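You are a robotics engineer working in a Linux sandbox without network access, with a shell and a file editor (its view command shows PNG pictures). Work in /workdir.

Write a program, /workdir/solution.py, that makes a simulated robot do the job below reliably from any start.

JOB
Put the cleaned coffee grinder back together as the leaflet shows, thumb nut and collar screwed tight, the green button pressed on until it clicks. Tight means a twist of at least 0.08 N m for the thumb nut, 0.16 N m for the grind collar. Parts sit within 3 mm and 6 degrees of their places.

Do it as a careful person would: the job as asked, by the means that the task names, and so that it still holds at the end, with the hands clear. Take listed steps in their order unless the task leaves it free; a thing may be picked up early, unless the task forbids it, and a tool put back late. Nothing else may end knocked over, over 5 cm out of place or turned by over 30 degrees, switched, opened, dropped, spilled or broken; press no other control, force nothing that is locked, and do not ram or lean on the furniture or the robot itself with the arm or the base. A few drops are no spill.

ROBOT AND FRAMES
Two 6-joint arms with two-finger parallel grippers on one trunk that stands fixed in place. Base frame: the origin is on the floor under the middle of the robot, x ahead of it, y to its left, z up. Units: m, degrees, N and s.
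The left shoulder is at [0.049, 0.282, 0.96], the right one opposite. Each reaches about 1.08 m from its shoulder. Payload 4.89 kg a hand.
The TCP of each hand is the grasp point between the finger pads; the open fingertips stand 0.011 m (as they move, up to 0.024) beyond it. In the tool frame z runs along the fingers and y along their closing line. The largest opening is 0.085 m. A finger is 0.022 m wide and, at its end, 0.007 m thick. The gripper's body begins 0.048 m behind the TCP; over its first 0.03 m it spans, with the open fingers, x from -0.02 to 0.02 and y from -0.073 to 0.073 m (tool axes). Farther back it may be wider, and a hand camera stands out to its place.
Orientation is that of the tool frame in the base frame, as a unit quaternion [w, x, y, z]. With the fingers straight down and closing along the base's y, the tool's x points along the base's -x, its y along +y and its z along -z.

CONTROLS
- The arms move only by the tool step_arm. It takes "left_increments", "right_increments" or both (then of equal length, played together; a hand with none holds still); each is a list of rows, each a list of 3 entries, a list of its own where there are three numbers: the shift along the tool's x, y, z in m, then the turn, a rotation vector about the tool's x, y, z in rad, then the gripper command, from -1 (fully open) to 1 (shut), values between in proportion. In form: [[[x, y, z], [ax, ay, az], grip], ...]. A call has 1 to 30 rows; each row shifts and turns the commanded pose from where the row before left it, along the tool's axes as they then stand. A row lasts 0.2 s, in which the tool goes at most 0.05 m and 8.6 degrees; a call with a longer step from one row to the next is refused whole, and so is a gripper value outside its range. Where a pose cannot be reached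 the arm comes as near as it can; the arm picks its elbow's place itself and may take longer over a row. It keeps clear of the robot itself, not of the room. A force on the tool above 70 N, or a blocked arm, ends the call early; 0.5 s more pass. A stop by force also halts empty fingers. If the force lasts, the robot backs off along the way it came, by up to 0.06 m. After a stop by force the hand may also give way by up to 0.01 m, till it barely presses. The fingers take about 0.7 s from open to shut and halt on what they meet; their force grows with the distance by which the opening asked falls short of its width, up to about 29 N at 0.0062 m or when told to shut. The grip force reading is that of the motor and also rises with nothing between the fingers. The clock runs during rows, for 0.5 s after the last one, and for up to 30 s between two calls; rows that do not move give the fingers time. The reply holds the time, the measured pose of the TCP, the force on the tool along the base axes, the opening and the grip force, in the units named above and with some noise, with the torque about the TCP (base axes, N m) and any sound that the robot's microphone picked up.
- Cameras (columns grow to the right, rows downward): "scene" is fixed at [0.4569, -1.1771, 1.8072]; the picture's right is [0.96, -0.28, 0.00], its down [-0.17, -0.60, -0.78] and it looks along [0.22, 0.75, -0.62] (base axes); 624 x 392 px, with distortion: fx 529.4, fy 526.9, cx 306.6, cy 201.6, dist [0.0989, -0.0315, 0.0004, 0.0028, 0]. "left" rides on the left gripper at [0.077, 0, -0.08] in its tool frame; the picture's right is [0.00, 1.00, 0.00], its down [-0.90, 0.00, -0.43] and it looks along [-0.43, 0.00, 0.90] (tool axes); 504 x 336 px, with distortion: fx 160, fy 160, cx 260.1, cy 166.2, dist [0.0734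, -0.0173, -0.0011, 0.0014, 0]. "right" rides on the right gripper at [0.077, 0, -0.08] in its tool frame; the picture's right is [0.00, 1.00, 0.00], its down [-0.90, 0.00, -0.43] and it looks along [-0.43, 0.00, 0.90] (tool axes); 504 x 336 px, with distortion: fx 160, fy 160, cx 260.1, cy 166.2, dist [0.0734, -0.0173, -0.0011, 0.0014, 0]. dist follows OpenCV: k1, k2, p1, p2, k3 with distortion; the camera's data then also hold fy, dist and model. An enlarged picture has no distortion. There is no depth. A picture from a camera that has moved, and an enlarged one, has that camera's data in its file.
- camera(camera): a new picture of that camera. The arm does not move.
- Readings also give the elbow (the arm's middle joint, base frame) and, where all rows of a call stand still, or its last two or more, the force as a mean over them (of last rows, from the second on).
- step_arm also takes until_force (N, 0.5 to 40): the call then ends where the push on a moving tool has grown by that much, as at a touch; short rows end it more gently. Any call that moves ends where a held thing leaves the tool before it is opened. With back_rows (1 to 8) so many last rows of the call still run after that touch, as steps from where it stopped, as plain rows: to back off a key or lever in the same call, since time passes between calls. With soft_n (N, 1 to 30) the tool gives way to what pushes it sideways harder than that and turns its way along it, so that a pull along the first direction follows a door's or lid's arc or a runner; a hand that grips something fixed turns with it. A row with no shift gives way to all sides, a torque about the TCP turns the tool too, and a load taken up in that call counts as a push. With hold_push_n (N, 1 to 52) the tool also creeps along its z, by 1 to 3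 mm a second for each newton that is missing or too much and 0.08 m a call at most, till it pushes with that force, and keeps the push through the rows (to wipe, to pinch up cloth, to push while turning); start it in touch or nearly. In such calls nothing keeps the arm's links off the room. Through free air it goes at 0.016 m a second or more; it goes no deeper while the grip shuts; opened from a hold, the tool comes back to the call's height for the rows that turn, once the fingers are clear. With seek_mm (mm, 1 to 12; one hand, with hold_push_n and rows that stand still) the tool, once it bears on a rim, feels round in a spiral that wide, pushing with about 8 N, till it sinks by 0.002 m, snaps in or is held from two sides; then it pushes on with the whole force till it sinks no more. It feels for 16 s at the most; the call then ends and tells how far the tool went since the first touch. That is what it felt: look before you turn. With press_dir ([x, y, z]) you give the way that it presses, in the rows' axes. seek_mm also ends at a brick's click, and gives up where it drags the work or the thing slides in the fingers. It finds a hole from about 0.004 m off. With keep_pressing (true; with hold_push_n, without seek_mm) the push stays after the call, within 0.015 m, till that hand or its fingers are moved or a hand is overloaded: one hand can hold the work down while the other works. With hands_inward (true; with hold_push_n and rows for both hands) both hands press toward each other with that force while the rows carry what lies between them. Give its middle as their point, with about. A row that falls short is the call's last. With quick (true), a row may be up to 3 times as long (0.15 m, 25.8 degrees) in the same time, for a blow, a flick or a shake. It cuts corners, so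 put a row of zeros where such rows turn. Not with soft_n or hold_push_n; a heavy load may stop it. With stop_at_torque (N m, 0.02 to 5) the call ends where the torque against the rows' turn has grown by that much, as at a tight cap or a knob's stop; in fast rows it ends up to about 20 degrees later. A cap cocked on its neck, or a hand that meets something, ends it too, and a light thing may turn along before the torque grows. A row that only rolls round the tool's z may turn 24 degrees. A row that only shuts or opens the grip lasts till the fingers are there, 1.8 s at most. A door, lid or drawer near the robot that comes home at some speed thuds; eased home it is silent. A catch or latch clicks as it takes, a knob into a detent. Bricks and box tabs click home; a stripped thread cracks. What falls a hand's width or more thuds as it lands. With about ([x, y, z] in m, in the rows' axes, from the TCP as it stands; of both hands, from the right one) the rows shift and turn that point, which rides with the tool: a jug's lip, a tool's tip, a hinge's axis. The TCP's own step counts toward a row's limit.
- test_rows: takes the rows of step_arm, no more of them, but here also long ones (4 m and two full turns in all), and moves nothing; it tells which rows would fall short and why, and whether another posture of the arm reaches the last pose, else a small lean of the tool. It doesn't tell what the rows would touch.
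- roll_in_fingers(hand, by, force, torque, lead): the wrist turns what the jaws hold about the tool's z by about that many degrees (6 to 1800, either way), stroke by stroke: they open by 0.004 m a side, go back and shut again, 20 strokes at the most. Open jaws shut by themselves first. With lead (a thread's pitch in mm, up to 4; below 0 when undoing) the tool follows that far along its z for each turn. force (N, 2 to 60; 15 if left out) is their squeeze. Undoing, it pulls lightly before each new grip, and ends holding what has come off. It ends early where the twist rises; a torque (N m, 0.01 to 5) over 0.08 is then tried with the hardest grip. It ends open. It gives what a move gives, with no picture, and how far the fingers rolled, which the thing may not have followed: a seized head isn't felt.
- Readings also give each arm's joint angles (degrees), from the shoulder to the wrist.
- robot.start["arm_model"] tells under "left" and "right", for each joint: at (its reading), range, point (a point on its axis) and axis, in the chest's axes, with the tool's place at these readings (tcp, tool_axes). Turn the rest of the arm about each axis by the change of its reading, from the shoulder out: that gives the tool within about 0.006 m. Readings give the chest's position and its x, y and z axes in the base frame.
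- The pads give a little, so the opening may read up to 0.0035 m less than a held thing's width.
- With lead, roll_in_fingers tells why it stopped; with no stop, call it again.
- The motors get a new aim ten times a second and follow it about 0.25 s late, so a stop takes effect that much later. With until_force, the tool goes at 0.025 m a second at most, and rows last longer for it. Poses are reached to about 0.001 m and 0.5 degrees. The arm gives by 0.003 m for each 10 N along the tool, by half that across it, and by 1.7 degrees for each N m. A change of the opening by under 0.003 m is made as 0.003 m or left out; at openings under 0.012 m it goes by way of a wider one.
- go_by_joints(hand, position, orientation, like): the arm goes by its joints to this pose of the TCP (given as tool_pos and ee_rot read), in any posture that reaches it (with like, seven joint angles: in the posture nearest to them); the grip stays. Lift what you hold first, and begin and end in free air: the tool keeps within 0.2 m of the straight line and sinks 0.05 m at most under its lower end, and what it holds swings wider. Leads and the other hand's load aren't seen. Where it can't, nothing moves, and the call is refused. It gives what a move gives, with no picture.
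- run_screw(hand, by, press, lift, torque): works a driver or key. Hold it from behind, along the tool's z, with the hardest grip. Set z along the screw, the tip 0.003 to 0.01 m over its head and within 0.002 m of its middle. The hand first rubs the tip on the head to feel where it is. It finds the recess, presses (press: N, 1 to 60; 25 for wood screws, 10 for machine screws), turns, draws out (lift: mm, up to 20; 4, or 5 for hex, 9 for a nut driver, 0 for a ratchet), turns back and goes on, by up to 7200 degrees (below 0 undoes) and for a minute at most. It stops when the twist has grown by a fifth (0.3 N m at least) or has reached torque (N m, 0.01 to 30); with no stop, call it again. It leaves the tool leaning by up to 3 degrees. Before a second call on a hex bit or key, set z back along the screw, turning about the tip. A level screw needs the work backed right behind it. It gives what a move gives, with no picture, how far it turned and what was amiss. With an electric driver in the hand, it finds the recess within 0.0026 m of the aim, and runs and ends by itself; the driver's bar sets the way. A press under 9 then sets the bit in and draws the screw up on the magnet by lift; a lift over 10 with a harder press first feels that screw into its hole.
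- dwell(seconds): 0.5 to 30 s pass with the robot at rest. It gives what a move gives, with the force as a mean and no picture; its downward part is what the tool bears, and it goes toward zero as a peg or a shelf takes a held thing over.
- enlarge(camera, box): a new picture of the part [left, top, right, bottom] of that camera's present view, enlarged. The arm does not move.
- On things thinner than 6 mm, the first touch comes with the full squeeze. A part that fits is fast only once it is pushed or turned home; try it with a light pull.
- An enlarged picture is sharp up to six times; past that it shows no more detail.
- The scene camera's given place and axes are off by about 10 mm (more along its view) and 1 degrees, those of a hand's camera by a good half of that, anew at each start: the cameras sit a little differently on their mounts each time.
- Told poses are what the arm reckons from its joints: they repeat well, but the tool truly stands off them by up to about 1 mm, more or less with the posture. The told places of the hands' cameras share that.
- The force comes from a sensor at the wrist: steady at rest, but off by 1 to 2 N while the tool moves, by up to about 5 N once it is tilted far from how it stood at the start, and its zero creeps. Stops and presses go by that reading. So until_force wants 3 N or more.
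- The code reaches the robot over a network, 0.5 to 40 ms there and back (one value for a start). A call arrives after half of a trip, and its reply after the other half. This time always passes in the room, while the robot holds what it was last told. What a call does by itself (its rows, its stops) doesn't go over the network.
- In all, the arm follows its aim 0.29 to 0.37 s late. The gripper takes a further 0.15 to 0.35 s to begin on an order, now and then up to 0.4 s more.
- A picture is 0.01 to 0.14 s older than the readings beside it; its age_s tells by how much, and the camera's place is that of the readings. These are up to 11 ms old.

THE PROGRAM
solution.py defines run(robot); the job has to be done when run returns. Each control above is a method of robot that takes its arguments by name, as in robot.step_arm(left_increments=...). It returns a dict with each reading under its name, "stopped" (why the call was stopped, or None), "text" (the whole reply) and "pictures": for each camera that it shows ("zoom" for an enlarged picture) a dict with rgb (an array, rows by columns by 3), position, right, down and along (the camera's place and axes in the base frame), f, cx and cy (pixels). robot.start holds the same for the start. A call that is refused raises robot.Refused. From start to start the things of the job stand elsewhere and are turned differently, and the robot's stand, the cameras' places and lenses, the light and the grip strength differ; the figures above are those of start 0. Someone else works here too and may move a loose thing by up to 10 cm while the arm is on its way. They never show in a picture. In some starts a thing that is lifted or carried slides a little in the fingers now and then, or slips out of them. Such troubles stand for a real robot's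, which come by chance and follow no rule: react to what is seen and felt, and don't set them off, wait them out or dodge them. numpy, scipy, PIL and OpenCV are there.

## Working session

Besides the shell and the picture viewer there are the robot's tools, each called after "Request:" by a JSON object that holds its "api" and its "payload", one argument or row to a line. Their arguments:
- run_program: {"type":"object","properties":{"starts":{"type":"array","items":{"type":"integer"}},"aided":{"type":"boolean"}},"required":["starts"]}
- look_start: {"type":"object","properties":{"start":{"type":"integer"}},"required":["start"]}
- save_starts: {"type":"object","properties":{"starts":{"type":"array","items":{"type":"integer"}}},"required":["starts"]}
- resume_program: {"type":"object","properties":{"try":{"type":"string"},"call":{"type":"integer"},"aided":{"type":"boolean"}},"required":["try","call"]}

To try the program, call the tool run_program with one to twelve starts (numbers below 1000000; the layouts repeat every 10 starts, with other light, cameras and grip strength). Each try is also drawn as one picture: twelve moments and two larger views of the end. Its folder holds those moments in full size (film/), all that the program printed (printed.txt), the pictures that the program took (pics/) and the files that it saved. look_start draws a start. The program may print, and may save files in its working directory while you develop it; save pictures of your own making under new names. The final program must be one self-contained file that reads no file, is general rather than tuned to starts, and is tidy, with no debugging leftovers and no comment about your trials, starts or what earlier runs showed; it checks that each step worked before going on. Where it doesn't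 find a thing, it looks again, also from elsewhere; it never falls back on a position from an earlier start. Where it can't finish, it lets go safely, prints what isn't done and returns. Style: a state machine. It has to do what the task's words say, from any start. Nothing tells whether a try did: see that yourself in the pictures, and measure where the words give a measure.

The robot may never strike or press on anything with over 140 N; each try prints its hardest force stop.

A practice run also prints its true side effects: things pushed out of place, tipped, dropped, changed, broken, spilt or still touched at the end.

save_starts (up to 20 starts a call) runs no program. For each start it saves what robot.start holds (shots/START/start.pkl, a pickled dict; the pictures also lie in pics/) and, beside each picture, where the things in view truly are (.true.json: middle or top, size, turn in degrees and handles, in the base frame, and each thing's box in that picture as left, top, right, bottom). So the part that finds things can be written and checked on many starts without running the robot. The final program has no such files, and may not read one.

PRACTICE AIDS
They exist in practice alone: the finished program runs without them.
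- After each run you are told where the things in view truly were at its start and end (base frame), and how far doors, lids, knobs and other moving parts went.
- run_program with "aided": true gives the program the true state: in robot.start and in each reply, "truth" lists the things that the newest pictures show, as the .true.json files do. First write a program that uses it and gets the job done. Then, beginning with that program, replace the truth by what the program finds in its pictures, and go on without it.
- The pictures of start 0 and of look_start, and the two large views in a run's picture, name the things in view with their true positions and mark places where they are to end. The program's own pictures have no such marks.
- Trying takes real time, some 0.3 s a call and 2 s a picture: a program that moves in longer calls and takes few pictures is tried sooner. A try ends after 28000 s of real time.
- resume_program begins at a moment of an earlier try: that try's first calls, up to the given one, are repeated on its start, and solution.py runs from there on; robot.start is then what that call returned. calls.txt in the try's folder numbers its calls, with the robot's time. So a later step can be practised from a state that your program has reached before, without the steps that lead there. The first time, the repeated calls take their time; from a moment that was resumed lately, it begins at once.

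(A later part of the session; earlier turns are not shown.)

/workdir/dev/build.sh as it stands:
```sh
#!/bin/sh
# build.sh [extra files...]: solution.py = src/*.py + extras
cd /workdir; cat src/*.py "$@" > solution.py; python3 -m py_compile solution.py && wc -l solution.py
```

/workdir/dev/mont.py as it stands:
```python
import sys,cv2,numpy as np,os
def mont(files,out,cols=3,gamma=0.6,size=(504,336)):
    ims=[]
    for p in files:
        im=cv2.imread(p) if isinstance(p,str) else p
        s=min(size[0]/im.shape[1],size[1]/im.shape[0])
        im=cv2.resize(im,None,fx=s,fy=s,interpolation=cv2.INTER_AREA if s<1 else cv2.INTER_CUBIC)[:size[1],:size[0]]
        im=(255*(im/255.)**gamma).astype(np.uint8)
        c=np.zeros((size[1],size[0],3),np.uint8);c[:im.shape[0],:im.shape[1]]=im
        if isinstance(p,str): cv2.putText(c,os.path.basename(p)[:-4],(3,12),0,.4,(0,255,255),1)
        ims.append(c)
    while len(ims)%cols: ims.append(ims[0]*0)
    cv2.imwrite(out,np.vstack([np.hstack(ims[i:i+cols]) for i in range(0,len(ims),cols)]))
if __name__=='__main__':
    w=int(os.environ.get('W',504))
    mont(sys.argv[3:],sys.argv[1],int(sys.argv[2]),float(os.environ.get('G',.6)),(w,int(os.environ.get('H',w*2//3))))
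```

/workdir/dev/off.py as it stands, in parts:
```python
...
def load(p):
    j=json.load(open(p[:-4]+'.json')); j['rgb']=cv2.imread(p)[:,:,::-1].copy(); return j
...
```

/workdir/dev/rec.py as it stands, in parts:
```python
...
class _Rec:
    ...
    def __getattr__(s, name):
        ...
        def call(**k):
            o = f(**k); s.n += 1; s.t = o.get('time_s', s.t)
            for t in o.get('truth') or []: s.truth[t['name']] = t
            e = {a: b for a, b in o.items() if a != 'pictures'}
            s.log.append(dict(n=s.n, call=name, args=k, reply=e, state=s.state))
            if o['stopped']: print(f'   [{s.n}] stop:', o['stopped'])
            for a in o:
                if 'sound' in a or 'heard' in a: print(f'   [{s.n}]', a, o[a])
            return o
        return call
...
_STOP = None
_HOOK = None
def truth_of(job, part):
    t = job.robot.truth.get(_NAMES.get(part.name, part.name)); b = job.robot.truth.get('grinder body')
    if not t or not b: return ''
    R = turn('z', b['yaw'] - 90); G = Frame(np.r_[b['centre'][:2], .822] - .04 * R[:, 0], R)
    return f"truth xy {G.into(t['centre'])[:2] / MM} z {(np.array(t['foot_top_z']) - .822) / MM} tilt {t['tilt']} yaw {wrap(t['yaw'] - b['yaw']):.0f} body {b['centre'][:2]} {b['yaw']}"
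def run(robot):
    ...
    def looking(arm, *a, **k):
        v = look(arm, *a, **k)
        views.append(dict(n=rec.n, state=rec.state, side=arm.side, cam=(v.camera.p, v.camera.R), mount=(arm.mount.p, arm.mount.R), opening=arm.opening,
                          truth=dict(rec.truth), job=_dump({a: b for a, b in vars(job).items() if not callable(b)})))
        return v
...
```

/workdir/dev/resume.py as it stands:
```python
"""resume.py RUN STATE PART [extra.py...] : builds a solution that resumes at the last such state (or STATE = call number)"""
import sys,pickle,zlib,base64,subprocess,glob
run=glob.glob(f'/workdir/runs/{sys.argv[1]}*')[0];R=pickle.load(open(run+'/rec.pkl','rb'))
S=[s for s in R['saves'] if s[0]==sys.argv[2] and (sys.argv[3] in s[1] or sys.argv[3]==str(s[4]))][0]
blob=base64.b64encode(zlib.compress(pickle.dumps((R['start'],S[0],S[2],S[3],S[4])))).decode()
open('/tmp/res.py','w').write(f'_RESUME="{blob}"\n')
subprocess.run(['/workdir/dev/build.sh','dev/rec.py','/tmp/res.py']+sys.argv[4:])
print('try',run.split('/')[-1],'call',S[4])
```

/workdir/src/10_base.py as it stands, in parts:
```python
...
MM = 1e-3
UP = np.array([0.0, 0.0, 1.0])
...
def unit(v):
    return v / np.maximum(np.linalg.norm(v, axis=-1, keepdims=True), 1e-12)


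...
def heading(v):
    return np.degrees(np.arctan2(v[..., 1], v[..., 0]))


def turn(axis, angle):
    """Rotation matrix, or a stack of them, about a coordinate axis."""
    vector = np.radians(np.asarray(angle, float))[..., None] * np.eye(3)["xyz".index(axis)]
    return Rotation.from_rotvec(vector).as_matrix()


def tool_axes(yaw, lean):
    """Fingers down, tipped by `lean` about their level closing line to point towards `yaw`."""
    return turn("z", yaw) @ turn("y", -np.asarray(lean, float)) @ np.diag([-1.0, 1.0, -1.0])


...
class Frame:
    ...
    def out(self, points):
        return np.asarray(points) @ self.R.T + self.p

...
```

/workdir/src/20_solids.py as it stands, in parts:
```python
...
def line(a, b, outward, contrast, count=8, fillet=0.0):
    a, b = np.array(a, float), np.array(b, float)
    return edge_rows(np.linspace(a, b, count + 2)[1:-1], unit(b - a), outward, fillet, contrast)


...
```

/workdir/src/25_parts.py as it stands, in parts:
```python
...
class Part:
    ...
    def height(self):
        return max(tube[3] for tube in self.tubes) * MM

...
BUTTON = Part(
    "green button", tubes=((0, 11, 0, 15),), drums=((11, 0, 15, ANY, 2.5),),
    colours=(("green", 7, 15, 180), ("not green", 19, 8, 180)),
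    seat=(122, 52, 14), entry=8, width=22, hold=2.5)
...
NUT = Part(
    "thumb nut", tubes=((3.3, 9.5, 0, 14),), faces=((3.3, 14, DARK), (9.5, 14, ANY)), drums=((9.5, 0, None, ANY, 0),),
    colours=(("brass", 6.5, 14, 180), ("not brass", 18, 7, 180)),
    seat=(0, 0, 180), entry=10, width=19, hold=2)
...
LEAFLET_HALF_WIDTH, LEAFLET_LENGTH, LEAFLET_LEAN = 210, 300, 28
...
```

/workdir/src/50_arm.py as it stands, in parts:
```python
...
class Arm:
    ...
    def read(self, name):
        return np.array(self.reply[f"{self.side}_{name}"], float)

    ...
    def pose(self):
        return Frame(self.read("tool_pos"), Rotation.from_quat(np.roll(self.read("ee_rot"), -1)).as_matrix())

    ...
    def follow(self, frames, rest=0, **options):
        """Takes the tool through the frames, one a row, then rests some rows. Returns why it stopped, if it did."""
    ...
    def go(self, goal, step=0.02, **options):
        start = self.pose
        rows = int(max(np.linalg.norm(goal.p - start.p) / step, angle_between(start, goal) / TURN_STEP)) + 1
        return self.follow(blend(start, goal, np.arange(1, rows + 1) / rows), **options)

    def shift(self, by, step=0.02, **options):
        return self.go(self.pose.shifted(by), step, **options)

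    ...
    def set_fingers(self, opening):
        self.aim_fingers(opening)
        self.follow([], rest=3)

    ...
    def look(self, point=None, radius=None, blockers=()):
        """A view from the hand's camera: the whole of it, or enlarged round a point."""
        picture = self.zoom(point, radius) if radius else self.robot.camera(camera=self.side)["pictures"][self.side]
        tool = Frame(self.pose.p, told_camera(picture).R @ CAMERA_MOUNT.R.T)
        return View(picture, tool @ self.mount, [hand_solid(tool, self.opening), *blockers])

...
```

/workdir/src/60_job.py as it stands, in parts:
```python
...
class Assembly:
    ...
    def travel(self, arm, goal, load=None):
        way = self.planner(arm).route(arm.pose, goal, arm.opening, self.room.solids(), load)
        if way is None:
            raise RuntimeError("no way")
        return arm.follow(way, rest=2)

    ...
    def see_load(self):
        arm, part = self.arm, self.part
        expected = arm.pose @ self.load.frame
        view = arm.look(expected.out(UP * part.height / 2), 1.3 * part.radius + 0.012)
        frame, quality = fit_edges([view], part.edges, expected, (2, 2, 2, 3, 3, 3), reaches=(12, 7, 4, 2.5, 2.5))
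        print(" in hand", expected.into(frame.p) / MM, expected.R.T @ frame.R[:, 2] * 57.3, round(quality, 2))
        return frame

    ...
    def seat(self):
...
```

```bash
cd /workdir; head -115 runs/006_start3/printed.txt | cut -c1-110; sed -i "s/o\['stopped'\])$/o['stopped'][:95].replace('the force on the tool changed by as much as was asked; the comm','touch'))/" dev/rec.py
```

```text
[0] 0s survey
calibrated True
calibrated True
grinder [ 0.77 -0.11  0.82] 172.43428008410956 0.826302729528536
[18] 6s plan
green button left lean -10 cost 0.09 -110 -108
[18] 6s approach
 seen [1.38 0.91 0.2 ] 0.97 0.0
[22] 40s grasp
 width 0.0216 [ 0.22 -0.33  0.67]
 in hand [-0.11 -0.03 -0.03] [-0.4   0.06 57.3 ] 0.98
[27] 46s carry
[28] 50s align
 in hand [-0.16 -0.07 -0.04] [-0.47  0.44 57.3 ] 0.93
 grinder [ 0.31  0.43 -0.46] 0.06603372982883116 0.77
[30] 50s seat
 over [121.66  52.37  25.46] [ 0.09 -0.4   0.76]
   [32] stop: stopped in row 7 (left hand): the force on the tool changed by as much as was asked; the command
 down [121.72  52.06  16.16] [ 0.03 -0.52  0.62]
[33] 55s release
    truth xy [121.58  51.86] z [15. 30.] tilt 0 yaw 129 body [0.736, -0.103] -98.0
[36] 59s plan
grounds cup left lean -20 cost 0.82 160 -177
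[36] 59s approach
 seen [ 0.99 -0.07  0.44] 0.78 0.0
[40] 71s grasp
 width 0.0543 [ 0.18 -1.06  1.72]
 in hand [-0.15 -0.38 -0.12] [ 0.46 -0.31 57.3 ] 0.79
[45] 78s carry
[47] 90s align
 in hand [ 0.25 -0.64 -0.22] [ 0.16 -0.06 57.3 ] 0.7
 grinder [ 2.46 -0.47 -0.63] -0.215066096809295 0.93
[49] 90s seat
 over [85.51  0.01 16.43] [-1.52 -0.42 -0.93]
   [52] stop: stopped in row 5 (left hand): the force on the tool changed by as much as was asked; the command
 down [85.35 -0.08 15.03] [ 0.18 -0.68  0.18]
[53] 98s release
    truth xy [83.56 -0.95] z [14. 84.] tilt 0 yaw -5 body [0.736, -0.103] -98.0
[56] 101s plan
paddle wheel right lean -20 cost 0.86 -130 -128
[56] 101s approach
 seen [ 0.35 -0.63  0.35] 0.96 0.0
[61] 118s grasp
 width 0.0404 [-0.29  0.06  0.67]
 in hand [ 0.4  -0.27 -0.14] [-0.77  0.04 57.29] 0.98
[66] 124s carry
[67] 127s align
 in hand [ 0.32 -0.24 -0.01] [-0.76  0.05 57.29] 0.93
 grinder [-2.6   0.03  0.66] -0.04586417108905039 0.96
[69] 127s seat
 over [ -0.39   0.04 193.37] [-0.48 -0.04  0.4 ]
 down [ -0.31   0.19 166.79] [-0.29  0.47  0.47]
[72] 133s release
    truth xy [ 0.68 -0.48] z [150. 162.] tilt 0 yaw 42 body [0.736, -0.103] -98.0
[75] 137s plan
cone burr right lean -10 cost 0.09 -60 -58
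[75] 137s approach
 seen [1.42 0.47 0.52] 0.9 0.0
[78] 143s grasp
 width 0.0268 [-0.55  0.37 -0.32]
 in hand [-0.17  0.28 -0.18] [ 0.37 -0.2  57.3 ] 0.97
[83] 149s carry
[84] 152s align
 in hand [-0.31  0.21  0.01] [ 0.41  0.04 57.3 ] 0.97
 grinder [0.61 0.06 0.33] -0.10883843854986708 0.97
[86] 152s seat
 over [  0.67  -0.09 192.72] [-0.14 -0.21 -0.35]
 down [  0.13   0.32 165.72] [-1.94  1.61 -0.21]
[89] 158s release
    truth xy [-0.31 -0.62] z [162. 180.] tilt 0 yaw 35 body [0.736, -0.103] -98.0
[92] 162s plan
thumb nut right lean 0 cost 0.02 40 42
[92] 162s approach
 seen [ 0.37 -0.18  0.51] 0.94 0.0
[95] 168s grasp
 width 0.0189 [ 1.    0.6  -0.28]
 in hand [-0.08 -0.17 -0.14] [-0.1   0.01 57.3 ] 1.0
[100] 174s carry
[101] 178s align
 in hand [-0.04 -0.15 -0.16] [-0.16 -0.03 57.3 ] 0.99
 grinder [-0.23 -0.09  0.4 ] 0.030435779221562598 0.77
[103] 178s seat
 over [  0.15   0.25 192.51] [ 0.81 -0.19 -0.33]
   [105] stop: stopped in row 6 (right hand): the force on the tool changed by as much as was asked; the comma
 down [  0.26  -0.16 186.41] [1.   0.21 0.3 ]
[106] 183s release
    truth xy [ 0.68 -0.48] z [186. 200.] tilt 0 yaw 130 body [0.736, -0.103] -98.0
[109] 186s plan
ring burr left lean -20 cost 0.47 120 112
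[109] 186s approach
 seen [0.91 0.51 0.19] 0.97 11.699588164344192
[113] 196s plan
ring burr left lean -20 cost 0.48 132 112
[113] 196s approach
 seen [ 0.18 -0.01 -0.05] 0.96 0.5706787114645806
[116] 199s grasp
 width 0.0424 [ 0.15 -0.37  0.51]
 in hand [ 0.25  0.06 -0.22] [-0.02 -0.04 57.3 ] 0.89
[121] 205s carry
[122] 209s align
 in hand [ 0.41  0.04 -0.29] [-0.26  0.07 57.3 ] 0.83
 grinder [-0.61  0.37 -0.67] 0.10229269198262614 0.79
[124] 209s seat
 over [ -0.05  -0.31 197.3 ] [ 0.74 -0.47  0.02]
   [126] stop: stopped in row 23 (left hand): the force on the tool changed by as much as was asked; the comma
 down [ -0.57   0.53 158.5 ] [ 0.63 -0.55  0.9 ]
[127] 217s release
    truth xy [-0.31 -0.62] z [158. 184.] tilt 0 yaw -180 body [0.736, -0.103] -98.0
[130] 220s plan
gasket left lean -20 cost 0.46 130 132
[130] 220s approach
 seen [0.84 0.65 0.02] 0.94 0.0
[133] 226s grasp
 width 0.0241 [-0.5  -0.24  2.92]
 in hand [ 1.29  0.38 -2.86] [-0.18  1.35 57.28] 0.46
```

View /workdir/runs/006_start3/film.png

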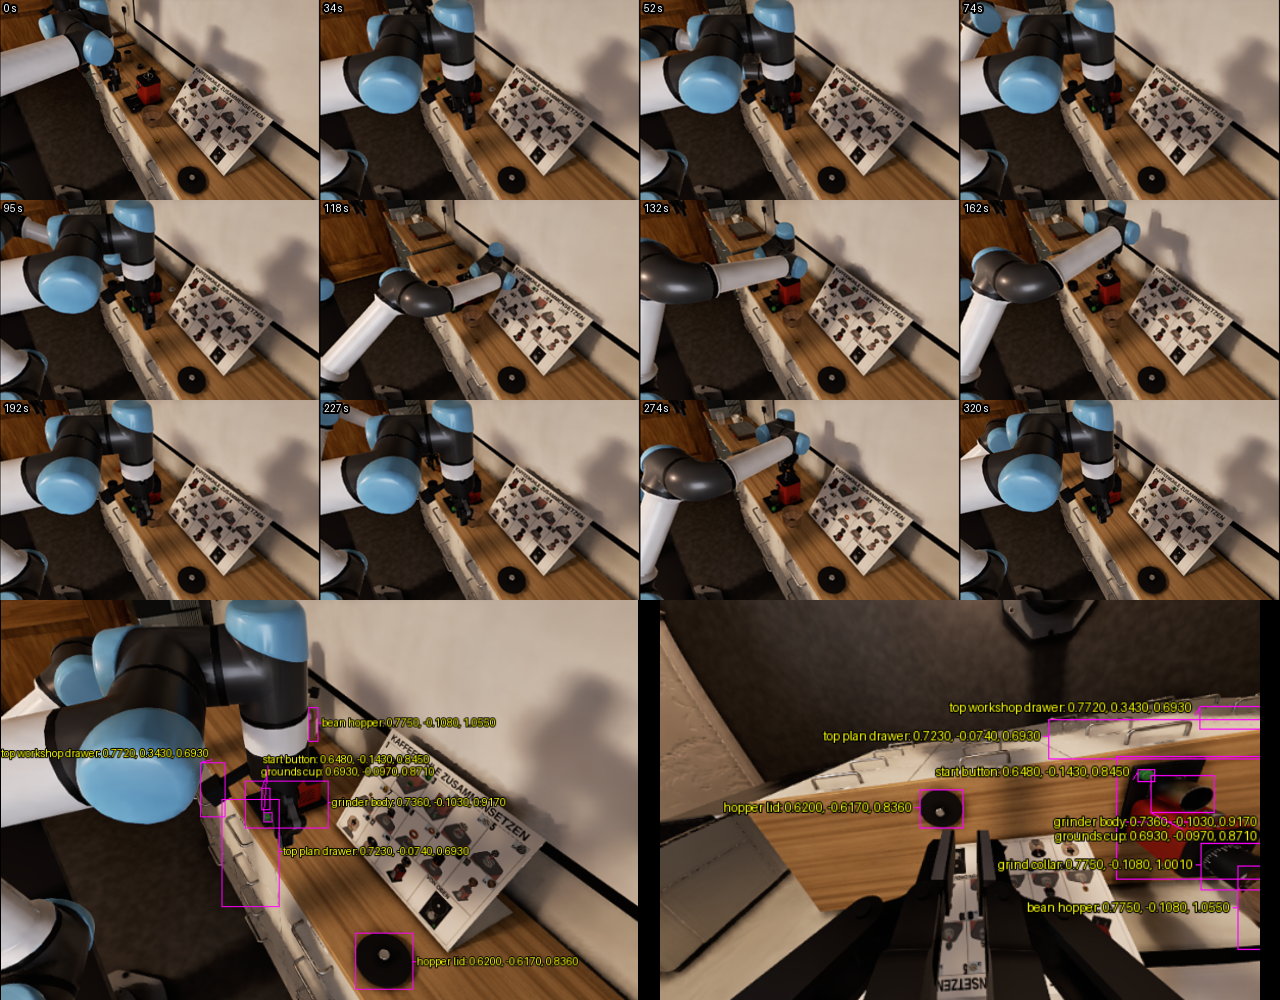

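```bash
cd /workdir
cat > dev/pics.py <<'E'
import sys,pickle,glob,re,os,cv2
sys.path.insert(0,'/workdir/dev');from mont import mont
run=glob.glob(f'/workdir/runs/{sys.argv[1]}*')[0];R=pickle.load(open(run+'/rec.pkl','rb'));F=[]
for v in R['views']:
    if re.search(sys.argv[2],v['state']+f"#{v['n']}#"):
        f=glob.glob(f"{run}/pics/{v['n']:03d}_*.png")
        if f: F.append(f[0])
W=int(os.environ.get('W',336));print(len(F));mont(F[:30],'/tmp/m.png',min(len(F),1520//W),float(os.environ.get('G',.6)),(W,W*2//3))
E
python3 dev/pics.py 006 'align|release'; sed -n 115,125p runs/006_start3/printed.txt; python3 - <<'E'
import pickle
R=pickle.load(open('/workdir/runs/006_start3/rec.pkl','rb'))
print(R['log'][31]['reply']['text']); print(R['log'][24]['reply']['text'][:600])
E
ls -la --time-style=full-iso runs/006_start3
```

```text
9
 in hand [ 1.29  0.38 -2.86] [-0.18  1.35 57.28] 0.46
[138] 233s carry
[139] 237s align
 in hand [ 0.58 -1.03 -1.3 ] [-0.4   2.3  57.25] 0.45
 grinder [ 0.23 -0.32 -0.04] 0.0928565692321115 0.75
[141] 237s seat
 over [ -0.3   -0.52 197.03] [ 0.33 -0.35  0.58]
   [143] stop: stopped in row 5 (left hand): the force on the tool changed by as much as was asked; the commanded pose now lies on the row's line, as far along as the tool got
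 down [ -0.21  -0.5  195.73] [ 0.23 -0.58  1.17]
[144] 241s release
    truth xy [-0.31 -0.62] z [179. 190.] tilt 0 yaw 17 body [0.736, -0.103] -98.0
time_s: 53.8
left_tool_pos: [0.6475, -0.1444, 0.8656]
left_ee_rot: [-0.056, 0.801, 0.591, 0.073]
left_wrist_force: [0.0, 0.0, 1.3]
left_wrist_torque: [0.0, 0.02, 0.02]
left_grip_width: 0.0216
left_grasp_force: 38.3
left_joint angles: [37.3, 54.5, 0.0, 49.8, 100.4, 99.9, -69.5]
left_elbow: [0.3309, 0.2048, 1.207]
right_tool_pos: [0.48, -0.499, 1.2003]
right_ee_rot: [-0.001, 0.13, 0.992, 0.001]
right_wrist_force: [0.3, -0.5, -0.2]
right_wrist_torque: [0.07, 0.06, 0.02]
right_grip_width: 0.0852
right_grasp_force: 0.1
right_joint angles: [-29.0, -10.9, 0.0, 91.3, 80.3, 89.9, -14.1]
right_elbow: [-0.0069, -0.3749, 1.3769]
left joints allow a turn about the tool's z of: [100.0, -240.0]
chest position: [0.0002, -0.0001, 0.96]
chest axes: [[1.0, 0.0, 0.0], [0.0, 1.0, 0.0], [0.0, 0.0, 1.0]]
stopped in row 7 (left hand): the force on the tool changed by as much as was asked; the commanded pose now lies on the row's line, as far along as the tool got
time_s: 45.1
left_tool_pos: [0.7268, 0.1657, 0.8501]
left_ee_rot: [-0.052, 0.815, 0.573, 0.074]
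left_wrist_force: [0.3, -0.2, 0.6]
left_mean force: [0.22, -0.33, 0.67]
left_wrist_torque: [0.0, 0.06, 0.02]
left_grip_width: 0.0216
left_grasp_force: 37.9
left_joint angles: [13.5, 39.1, 0.0, 82.2, 122.4, 100.2, -96.4]
left_elbow: [0.3189, 0.3501, 1.2901]
right_tool_pos: [0.48, -0.499, 1.2003]
right_ee_rot: [-0.001, 0.13, 0.992, 0.002]
right_wrist_force: [0.5, -0.2, -0.5]
right_mean force: [0.67, -0.22, -0.44]
right_wrist_torque: [0.03, 0.08, 0.01]
right_grip_width: 0.0852
right_grasp_force: 0.1
ri
total 4936
drwxr-xr-x  4 agent agent    4096 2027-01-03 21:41:15.256862079 +0000 .
drwxr-xr-x 16 agent agent    4096 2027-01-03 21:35:57.072848659 +0000 ..
-rw-r--r--  1 agent agent    3773 1970-01-01 00:00:00.000000000 +0000 calls.txt
drwxr-xr-x  2 agent agent    4096 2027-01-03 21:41:15.224862078 +0000 film
-rw-r--r--  1 agent agent 1713060 1970-01-01 00:00:00.000000000 +0000 film.png
drwxr-xr-x  2 agent agent    4096 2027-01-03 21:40:56.107602618 +0000 pics
-rw-r--r--  1 agent agent    7452 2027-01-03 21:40:58.260861362 +0000 printed.txt
-rw-r--r--  1 agent agent 3251788 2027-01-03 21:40:58.260861362 +0000 rec.pkl
-rw-r--r--  1 agent agent   57148 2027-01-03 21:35:57.081887588 +0000 solution.py
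```

View /tmp/m.png

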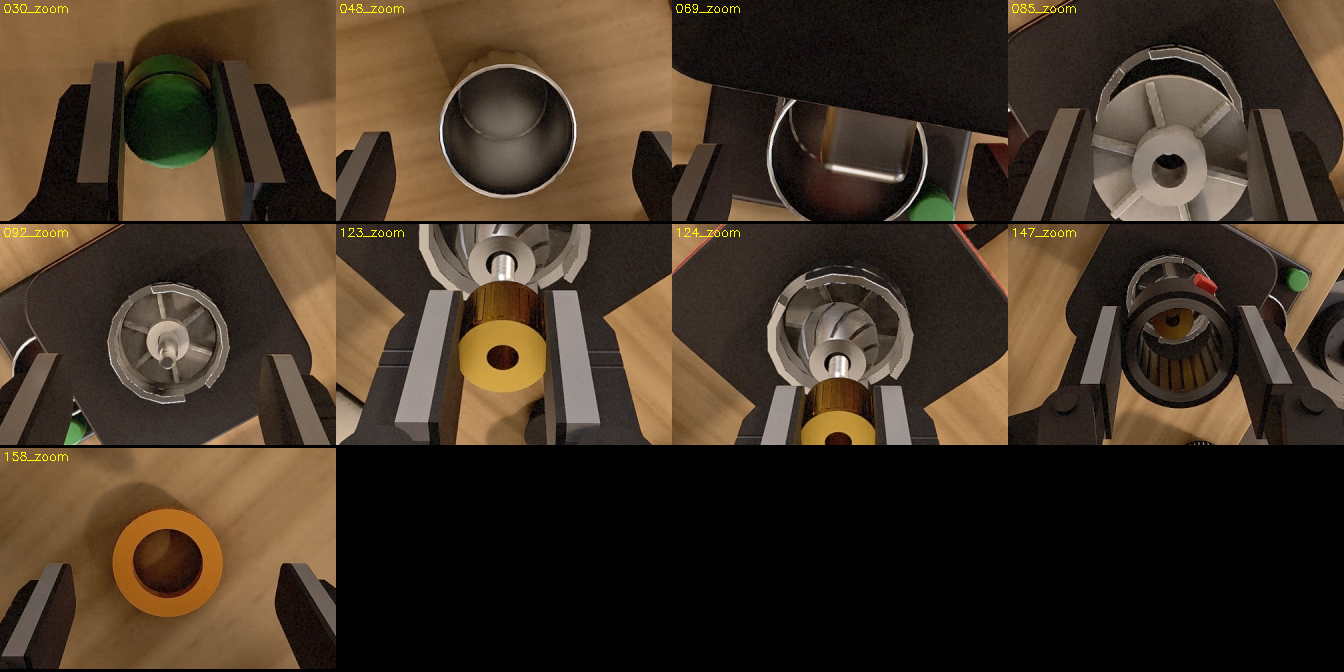

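```bash
cd /workdir; sed -n '18,36p' runs/006_start3/calls.txt | tr '\n' ';'; tail -1 runs/006_start3/calls.txt; python3 - <<'E'
s=open('/workdir/dev/rec.py').read()
s=s.replace("            e = {a: b for a, b in o.items() if a != 'pictures'}\n","""            e = {a: b for a, b in o.items() if a != 'pictures'}
            for p in (o.get('pictures') or {}).values(): s.pic = e['pic'] = dict(p, rgb=cv2.imencode('.png', p['rgb'])[1])
""")
s=s.replace("views.append(dict(n=rec.n,","views.append(dict(n=rec.n, pic=rec.pic,")
s=s.replace("""            for a in o:
                if 'sound' in a or 'heard' in a: print(f'   [{s.n}]', a, o[a])
""","""            for l in o['text'].split('\\n'):
                if name not in ('enlarge', 'camera') and l and not l.startswith(('left', 'right', 'time_s', 'chest', 'stopped in')): print(f'   [{s.n}] >>', l[:300])
""")
open('/workdir/dev/rec.py','w').write(s)
s=open('/workdir/dev/pics.py').read()
s=s.replace("""        f=glob.glob(f"{run}/pics/{v['n']:03d}_*.png")
        if f: F.append(f[0])""","""        im=cv2.imdecode(v['pic']['rgb'],1)[:,:,::-1].copy();cv2.putText(im,f"{v['n']} {v['state']}",(3,18),0,.6,(0,255,255),1);F.append(im)""")
open('/workdir/dev/pics.py','w').write(s)
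E
cat > /tmp/h.py <<'E'
def _HOOK(job):
    arm=job.arm
    def rep(t): print(t,job.height(),arm.force,arm.read('wrist_torque'),arm.opening,[k for k in arm.reply if not k.startswith(('left','right','chest'))])
    rep('start')
    for i in range(3):
        arm.shift(-2*MM*UP,rest=3);rep('down2')
        arm.follow([],rest=3);rep('rest')
    for f in (10,20,30,40):
        arm.shift(-12*MM*UP,0.001,until_force=f);rep(f)
        arm.follow([],rest=3);rep('rest')
    job.see_load()
    arm.set_fingers(.032);arm.shift(.04*UP,rest=2);arm.look(job.room.seat(BUTTON).p,.03);print(truth_of(job,BUTTON))
    a=job.arms[1];L=job.room.leaflet
    job.travel(a,Frame(L.out((.2,0,.2)),tool_axes(L.yaw+180,60)))
    B=L@Frame(R=turn('y',-LEAFLET_LEAN))
    for z in (.22,.135,.05):
        for y in (-.14,0,.14): a.look(B.out((0,y,z)),.05)
E
python3 dev/resume.py 006 release green /tmp/h.py
```

```text
18 17.6 s enlarge;19 34.2 s step_arm;20 36.0 s step_arm;21 40.4 s step_arm;22 40.4 s enlarge;23 41.5 s step_arm;24 43.3 s step_arm;25 45.1 s step_arm;26 45.1 s enlarge;27 46.5 s step_arm;28 50.1 s step_arm;29 50.1 s enlarge;30 50.2 s enlarge;31 51.9 s step_arm;32 53.8 s step_arm;33 55.0 s step_arm;34 56.6 s step_arm;35 58.8 s step_arm;36 58.8 s enlarge;191 319.8 s step_arm
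1196 solution.py
try 006_start3 call 33
```

Request:
{"api": "resume_program", "payload": {
  "try": "006_start3",
  "call": 33,
  "aided": true
}}

```text
start 3: the program ran to its end; ended at 82 s after 18 calls; force stops 1, the hardest at 70 N; side effects: none; picture: runs/007_start3/film.png
truly, at the start (base frame, m): grinder body middle [0.736, -0.103, 0.917], turned -98.0 degrees; paddle wheel middle [0.943, -0.124, 0.828], turned -55.0 degrees; cone burr middle [0.801, 0.029, 0.831], turned -63.0 degrees; ring burr middle [0.92, 0.197, 0.835], turned 102.0 degrees; gasket middle [0.771, 0.264, 0.827], turned -87.0 degrees; bean hopper middle [0.674, -0.278, 0.864], turned -85.0 degrees; finger guard middle [0.936, 0.083, 0.849], turned 27.0 degrees; hopper lid middle [0.62, -0.617, 0.836], turned 76.0 degrees; grounds cup middle [0.905, 0.333, 0.857], turned -126.0 degrees; thumb nut middle [0.626, -0.383, 0.829], turned 29.0 degrees; grind collar middle [0.652, 0.098, 0.847], turned -73.0 degrees; start button middle [0.728, 0.167, 0.829], turned 28.0 degrees
truly, at the end (base frame, m): grinder body middle [0.736, -0.103, 0.917], turned -98.0 degrees; paddle wheel middle [0.943, -0.124, 0.828], turned -55.0 degrees; cone burr middle [0.801, 0.029, 0.831], turned -63.0 degrees; ring burr middle [0.92, 0.197, 0.835], turned 102.0 degrees; gasket middle [0.771, 0.264, 0.827], turned -87.0 degrees; bean hopper middle [0.674, -0.278, 0.864], turned -85.0 degrees; finger guard middle [0.936, 0.083, 0.849], turned 27.0 degrees; hopper lid middle [0.62, -0.617, 0.836], turned 76.0 degrees; grounds cup middle [0.905, 0.333, 0.857], turned -126.0 degrees; thumb nut middle [0.626, -0.383, 0.829], turned 29.0 degrees; grind collar middle [0.652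, 0.098, 0.847], turned -73.0 degrees; start button middle [0.648, -0.143, 0.844], turned 36.0 degrees; top plan drawer middle [0.723, -0.074, 0.693], slid to 0.0 (shut 0.0, open 0.306); leaflet middle [0.859, -0.486, 0.955], turned -97.0 degrees; third plan drawer middle [0.723, -0.074, 0.513], slid to 0.0 (shut 0.0, open 0.306); top guest drawer middle [0.674, -0.491, 0.693], slid to 0.0 (shut 0.0, open 0.306)
truly, parts that move: top workshop drawer slides from 0 (shut) to 306 (open) mm: 0 at the start, 0 to 0 on the way, 0 at the end; top plan drawer slides from 0 (shut) to 306 (open) mm: 0 at the start, 0 to 0 on the way, 0 at the end; third workshop drawer slides from 0 (shut) to 306 (open) mm: 0 at the start, 0 to 0 on the way, 0 at the end; third plan drawer slides from 0 (shut) to 306 (open) mm: 0 at the start, 0 to 0 on the way, 0 at the end; top guest drawer slides from 0 (shut) to 306 (open) mm: 0 at the start, 0 to 0 on the way, 0 at the end
me_s', 'truth', 'pictures']
rest [121.78  51.79  15.96] [ 0.73 -0.61  7.71] [ 0.08 -0.01  0.02] 0.0216 ['stopped', 'text', 'time_s', 'truth', 'pictures']
down2 [121.33  52.13  15.96] [-0.87  0.53 11.41] [0.08 0.04 0.02] 0.0216 ['stopped', 'text', 'time_s', 'truth', 'pictures']
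rest [121.33  52.13  15.96] [-0.38  0.23 11.42] [0.04 0.01 0.02] 0.0216 ['stopped', 'text', 'time_s', 'truth', 'pictures']
   [40] stop: stopped in row 8 (left hand): touchan
   [40] >> heard: snap
10 [121.46  52.05  14.86] [ 0.8 -1.3 -1.3] [0.03 0.   0.01] 0.0216 ['stopped', 'text', 'time_s', 'heard', 'stopped in row 8 (left hand)', 'truth', 'pictures']
rest [121.44  52.04  14.86] [ 0.14 -0.67 -1.99] [ 0.05 -0.01  0.02] 0.0216 ['stopped', 'text', 'time_s', 'truth', 'pictures']
   [42] stop: stopped in row 13 (left hand): toucha
20 [121.44  52.04  14.86] [-0.2  0.   1.2] [ 0.06 -0.05 -0.01] 0.0216 ['stopped', 'text', 'time_s', 'stopped in row 13 (left hand)', 'truth', 'pictures']
rest [121.54  52.05  14.86] [ 0.06 -0.16  0.63] [ 0.1  -0.02  0.  ] 0.0216 ['stopped', 'text', 'time_s', 'truth', 'pictures']
30 [121.48  52.08  14.76] [-3.3  5.9 23. ] [ 0.19  0.01 -0.02] 0.0216 ['stopped', 'text', 'time_s', 'truth', 'pictures']
rest [121.51  52.14  14.56] [-3.15  5.58 22.86] [0.25 0.04 0.  ] 0.0216 ['stopped', 'text', 'time_s', 'truth', 'pictures']
   [46] stop: stopped in row 9 (left hand): the force on the tool passed its limit at 70 N (the readings are 
   [46] >> stops so far: 1, the hardest at 70 N
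40 [121.91  52.35  11.96] [-2.7  2.1  2.5] [ 0.08  0.   -0.01] 0.0216 ['stopped', 'text', 'time_s', 'stops so far', 'stopped in row 9 (left hand)', 'truth', 'pictures']
   [47] >> stops so far: 1, the hardest at 70 N
rest [121.81  52.33  11.96] [-2.96  2.17  2.85] [0.07 0.02 0.  ] 0.0216 ['stopped', 'text', 'time_s', 'stops so far', 'truth', 'pictures']
 in hand [-0.79 -0.01  2.65] [ 1.22  0.44 57.29] 0.67
   [49] >> stops so far: 1, the hardest at 70 N
   [50] >> stops so far: 1, the hardest at 70 N
truth xy [121.58  51.86] z [14. 29.] tilt 0 yaw 134 body [0.736, -0.103] -98.0
Traceback (most recent call last):
  File "solution.py", line 1169, in run
    if _HOOK: _HOOK(job)
              ~~~~~^^^^^
  File "solution.py", line 1193, in _HOOK
    job.travel(a,Frame(L.out((.2,0,.2)),tool_axes(L.yaw+180,60)))
    ~~~~~~~~~~^^^^^^^^^^^^^^^^^^^^^^^^^^^^^^^^^^^^^^^^^^^^^^^^^^^
  File "solution.py", line 934, in travel
    raise RuntimeError("no way")
RuntimeError: no way
calls 51 time 82.2 cpu 1
```

```bash
cd /workdir
cat > /tmp/h.py <<'E'
def _HOOK(job):
    a=job.arms[1];L=job.room.leaflet
    a.go(Frame(L.out((.17,0,.24)),tool_axes(L.yaw+180,30)),rest=2)
    B=L@Frame(R=turn('y',-LEAFLET_LEAN))
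    for z in (.22,.135,.05):
        for y in (-.14,0,.14): a.look(B.out((0,y,z)),.055)
E
python3 dev/resume.py 006 plan 18 /tmp/h.py
```

```text
1185 solution.py
try 006_start3 call 18
```

Request:
{"api": "resume_program", "payload": {
  "try": "006_start3",
  "call": 18
}}

```text
start 3: the program ran to its end; ended at 21 s after 10 calls; force stops 0; side effects: none; picture: runs/008_start3/film.png
truly, at the start (base frame, m): grinder body middle [0.736, -0.103, 0.917], turned -98.0 degrees; paddle wheel middle [0.943, -0.124, 0.828], turned -55.0 degrees; cone burr middle [0.801, 0.029, 0.831], turned -63.0 degrees; ring burr middle [0.92, 0.197, 0.835], turned 102.0 degrees; gasket middle [0.771, 0.264, 0.827], turned -87.0 degrees; bean hopper middle [0.674, -0.278, 0.864], turned -85.0 degrees; finger guard middle [0.936, 0.083, 0.849], turned 27.0 degrees; hopper lid middle [0.62, -0.617, 0.836], turned 76.0 degrees; grounds cup middle [0.905, 0.333, 0.857], turned -126.0 degrees; thumb nut middle [0.626, -0.383, 0.829], turned 29.0 degrees; grind collar middle [0.652, 0.098, 0.847], turned -73.0 degrees; start button middle [0.728, 0.167, 0.829], turned 28.0 degrees
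truly, at the end (base frame, m): grinder body middle [0.736, -0.103, 0.917], turned -98.0 degrees; paddle wheel middle [0.943, -0.124, 0.828], turned -55.0 degrees; cone burr middle [0.801, 0.029, 0.831], turned -63.0 degrees; ring burr middle [0.92, 0.197, 0.835], turned 102.0 degrees; gasket middle [0.771, 0.264, 0.827], turned -87.0 degrees; bean hopper middle [0.674, -0.278, 0.864], turned -85.0 degrees; finger guard middle [0.936, 0.083, 0.849], turned 27.0 degrees; hopper lid middle [0.62, -0.617, 0.836], turned 76.0 degrees; grounds cup middle [0.905, 0.333, 0.857], turned -126.0 degrees; thumb nut middle [0.626, -0.383, 0.829], turned 29.0 degrees; grind collar middle [0.652, 0.098, 0.847], turned -73.0 degrees; start button middle [0.728, 0.167, 0.829], turned 28.0 degrees; leaflet middle [0.859, -0.486, 0.955], turned -97.0 degrees; top guest drawer middle [0.674, -0.491, 0.693], slid to 0.0 (shut 0.0, open 0.306)
truly, parts that move: top guest drawer slides from 0 (shut) to 306 (open) mm: 0 at the start, 0 to 0 on the way, 0 at the end
calls 28 time 20.6 cpu 1
```

```bash
cd /workdir; python3 - <<'E'
import pickle,cv2,sys
sys.path.insert(0,'dev');from mont import mont
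R=pickle.load(open('runs/008_start3/rec.pkl','rb'))
F=[cv2.imdecode(v['pic']['rgb'],1)[::-1,::-1,::-1].copy() for v in R['views']]
mont(F,'keep/leaflet.png',3,.7)
E
```

```text
(no output)
```

View /workdir/keep/leaflet.png

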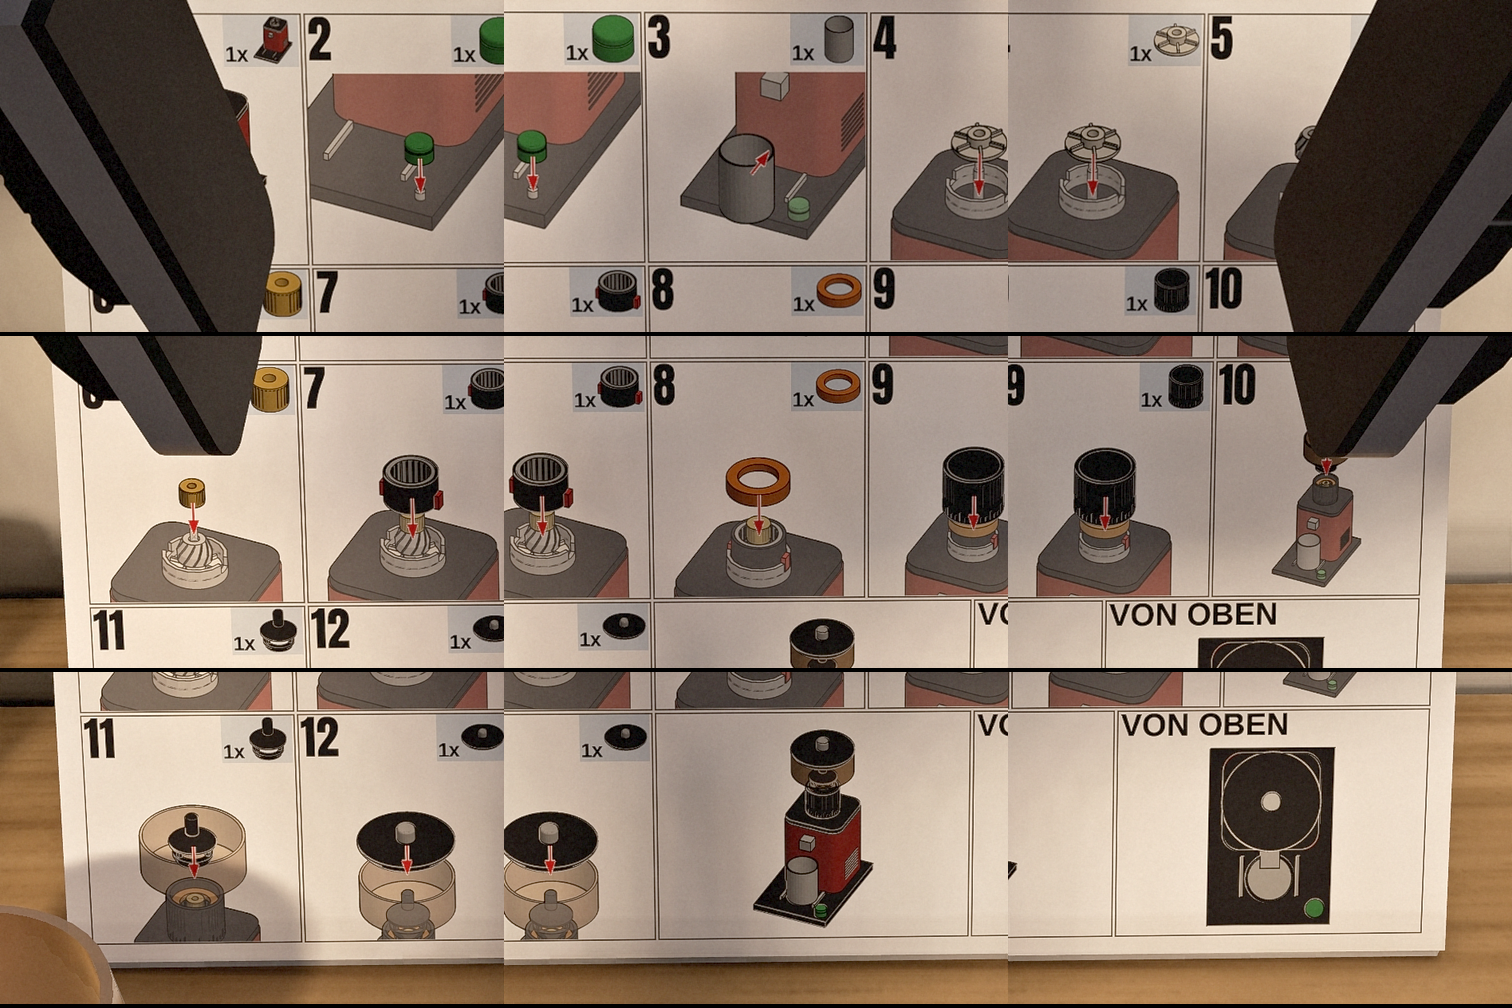

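```bash
cd /workdir/dev; python3 - <<'E'
from lib import *
R=pickle.load(open('../runs/008_start3/rec.pkl','rb'))
im=cv2.imdecode(R['views'][-1]['pic']['rgb'],1)[::-1,::-1,::-1].copy()
big=cv2.resize(im,None,fx=6,fy=6,interpolation=cv2.INTER_CUBIC)
g=big.mean(2);m=(g<(g[1000,1000]+g[1450,1260])/2).astype(np.uint8)
cs,_=cv2.findContours(m,cv2.RETR_EXTERNAL,cv2.CHAIN_APPROX_NONE)
c=[c for c in cs if cv2.pointPolygonTest(c,(1260,1450),False)>0][0]
q=cv2.approxPolyDP(c,40,True)[:,0].astype(float);P=c[:,0].astype(float);L=[]
for a,b in zip(q,np.roll(q,-1,0)):
    d=unit(b-a);t=(P-a)@d;k=(np.abs((P-a)@[-d[1],d[0]])<15)&(t>40)&(t<np.linalg.norm(b-a)-40)
    vx,vy,x,y=cv2.fitLine(P[k].astype(np.float32),2,0,.01,.01)[:,0];L.append(np.cross([x,y,1],[x+vx,y+vy,1]))
q=np.array([np.cross(a,b) for a,b in zip(np.roll(L,1,0),L)]);q=q[:,:2]/q[:,2:];q=q[np.argsort(heading(q-q.mean(0)))];print(q)
H=cv2.getPerspectiveTransform(q.astype(np.float32),np.float32([[0,0],[140,0],[140,200],[0,200]])*5+20)
w=cv2.warpPerspective(big,H,(740,1040))
for x in range(50,140,10): cv2.line(w,(0,20+5*(x+60)),(60,20+5*(x+60)),(0,255,255));cv2.putText(w,str(x),(62,24+5*(x+60)),0,.4,(0,255,255))
w=(255*(w/255)**.6).astype(np.uint8)
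for a in range(0,360,15):
    cv2.circle(w,(int(370+140*np.cos(a/57.3)),int(20+5*146+140*np.sin(a/57.3))),1,(0,0,255),-1)
    cv2.circle(w,(int(370+5*52+55*np.cos(a/57.3)),int(20+5*182+55*np.sin(a/57.3))),1,(0,0,255),-1)
    cv2.circle(w,(int(370+52*np.cos(a/57.3)),int(20+5*60+52*np.sin(a/57.3))),1,(0,0,255),-1)
cv2.imwrite('/tmp/m.png',w[200:])
E
cd ..; cat > /tmp/h.py <<'E'
def _HOOK(job):
    arm=job.arm
    def rep(t): print(t,job.height(),arm.force,arm.read('wrist_torque'),arm.opening,arm.read('grasp_force'),round(arm.pose.yaw))
    def twist(by,sink,**k):
        a=arm.pose;c=(a@job.load.frame).p;n=int(abs(by)/8)+1
        return arm.follow([(Frame(c-UP*sink*s,turn('z',by*s))@Frame(-c)@a) for s in np.arange(1,n+1)/n],**k)
    rep('start')
    arm.shift(-1.5*MM*UP,rest=3);rep('pre')
    for i in range(14):
        st=twist(-180,.5*MM,rest=2,stop_at_torque=.13);rep('turned')
        if st: break
        arm.set_fingers(.027);twist(180,0);arm.set_fingers(0);rep('regrip')
    for i in range(4):
        arm.follow([],rest=4);rep('rest')
    for i in range(4):
        twist(-2,0,rest=4);rep('more')
    job.see_load();print(truth_of(job,NUT))
E
python3 dev/resume.py 006 release thumb /tmp/h.py
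```

```text
[[ 655.65  230.79]
 [2532.17  218.39]
 [2479.82 1566.16]
 [ 640.74 1587.49]]
1196 solution.py
try 006_start3 call 106
```

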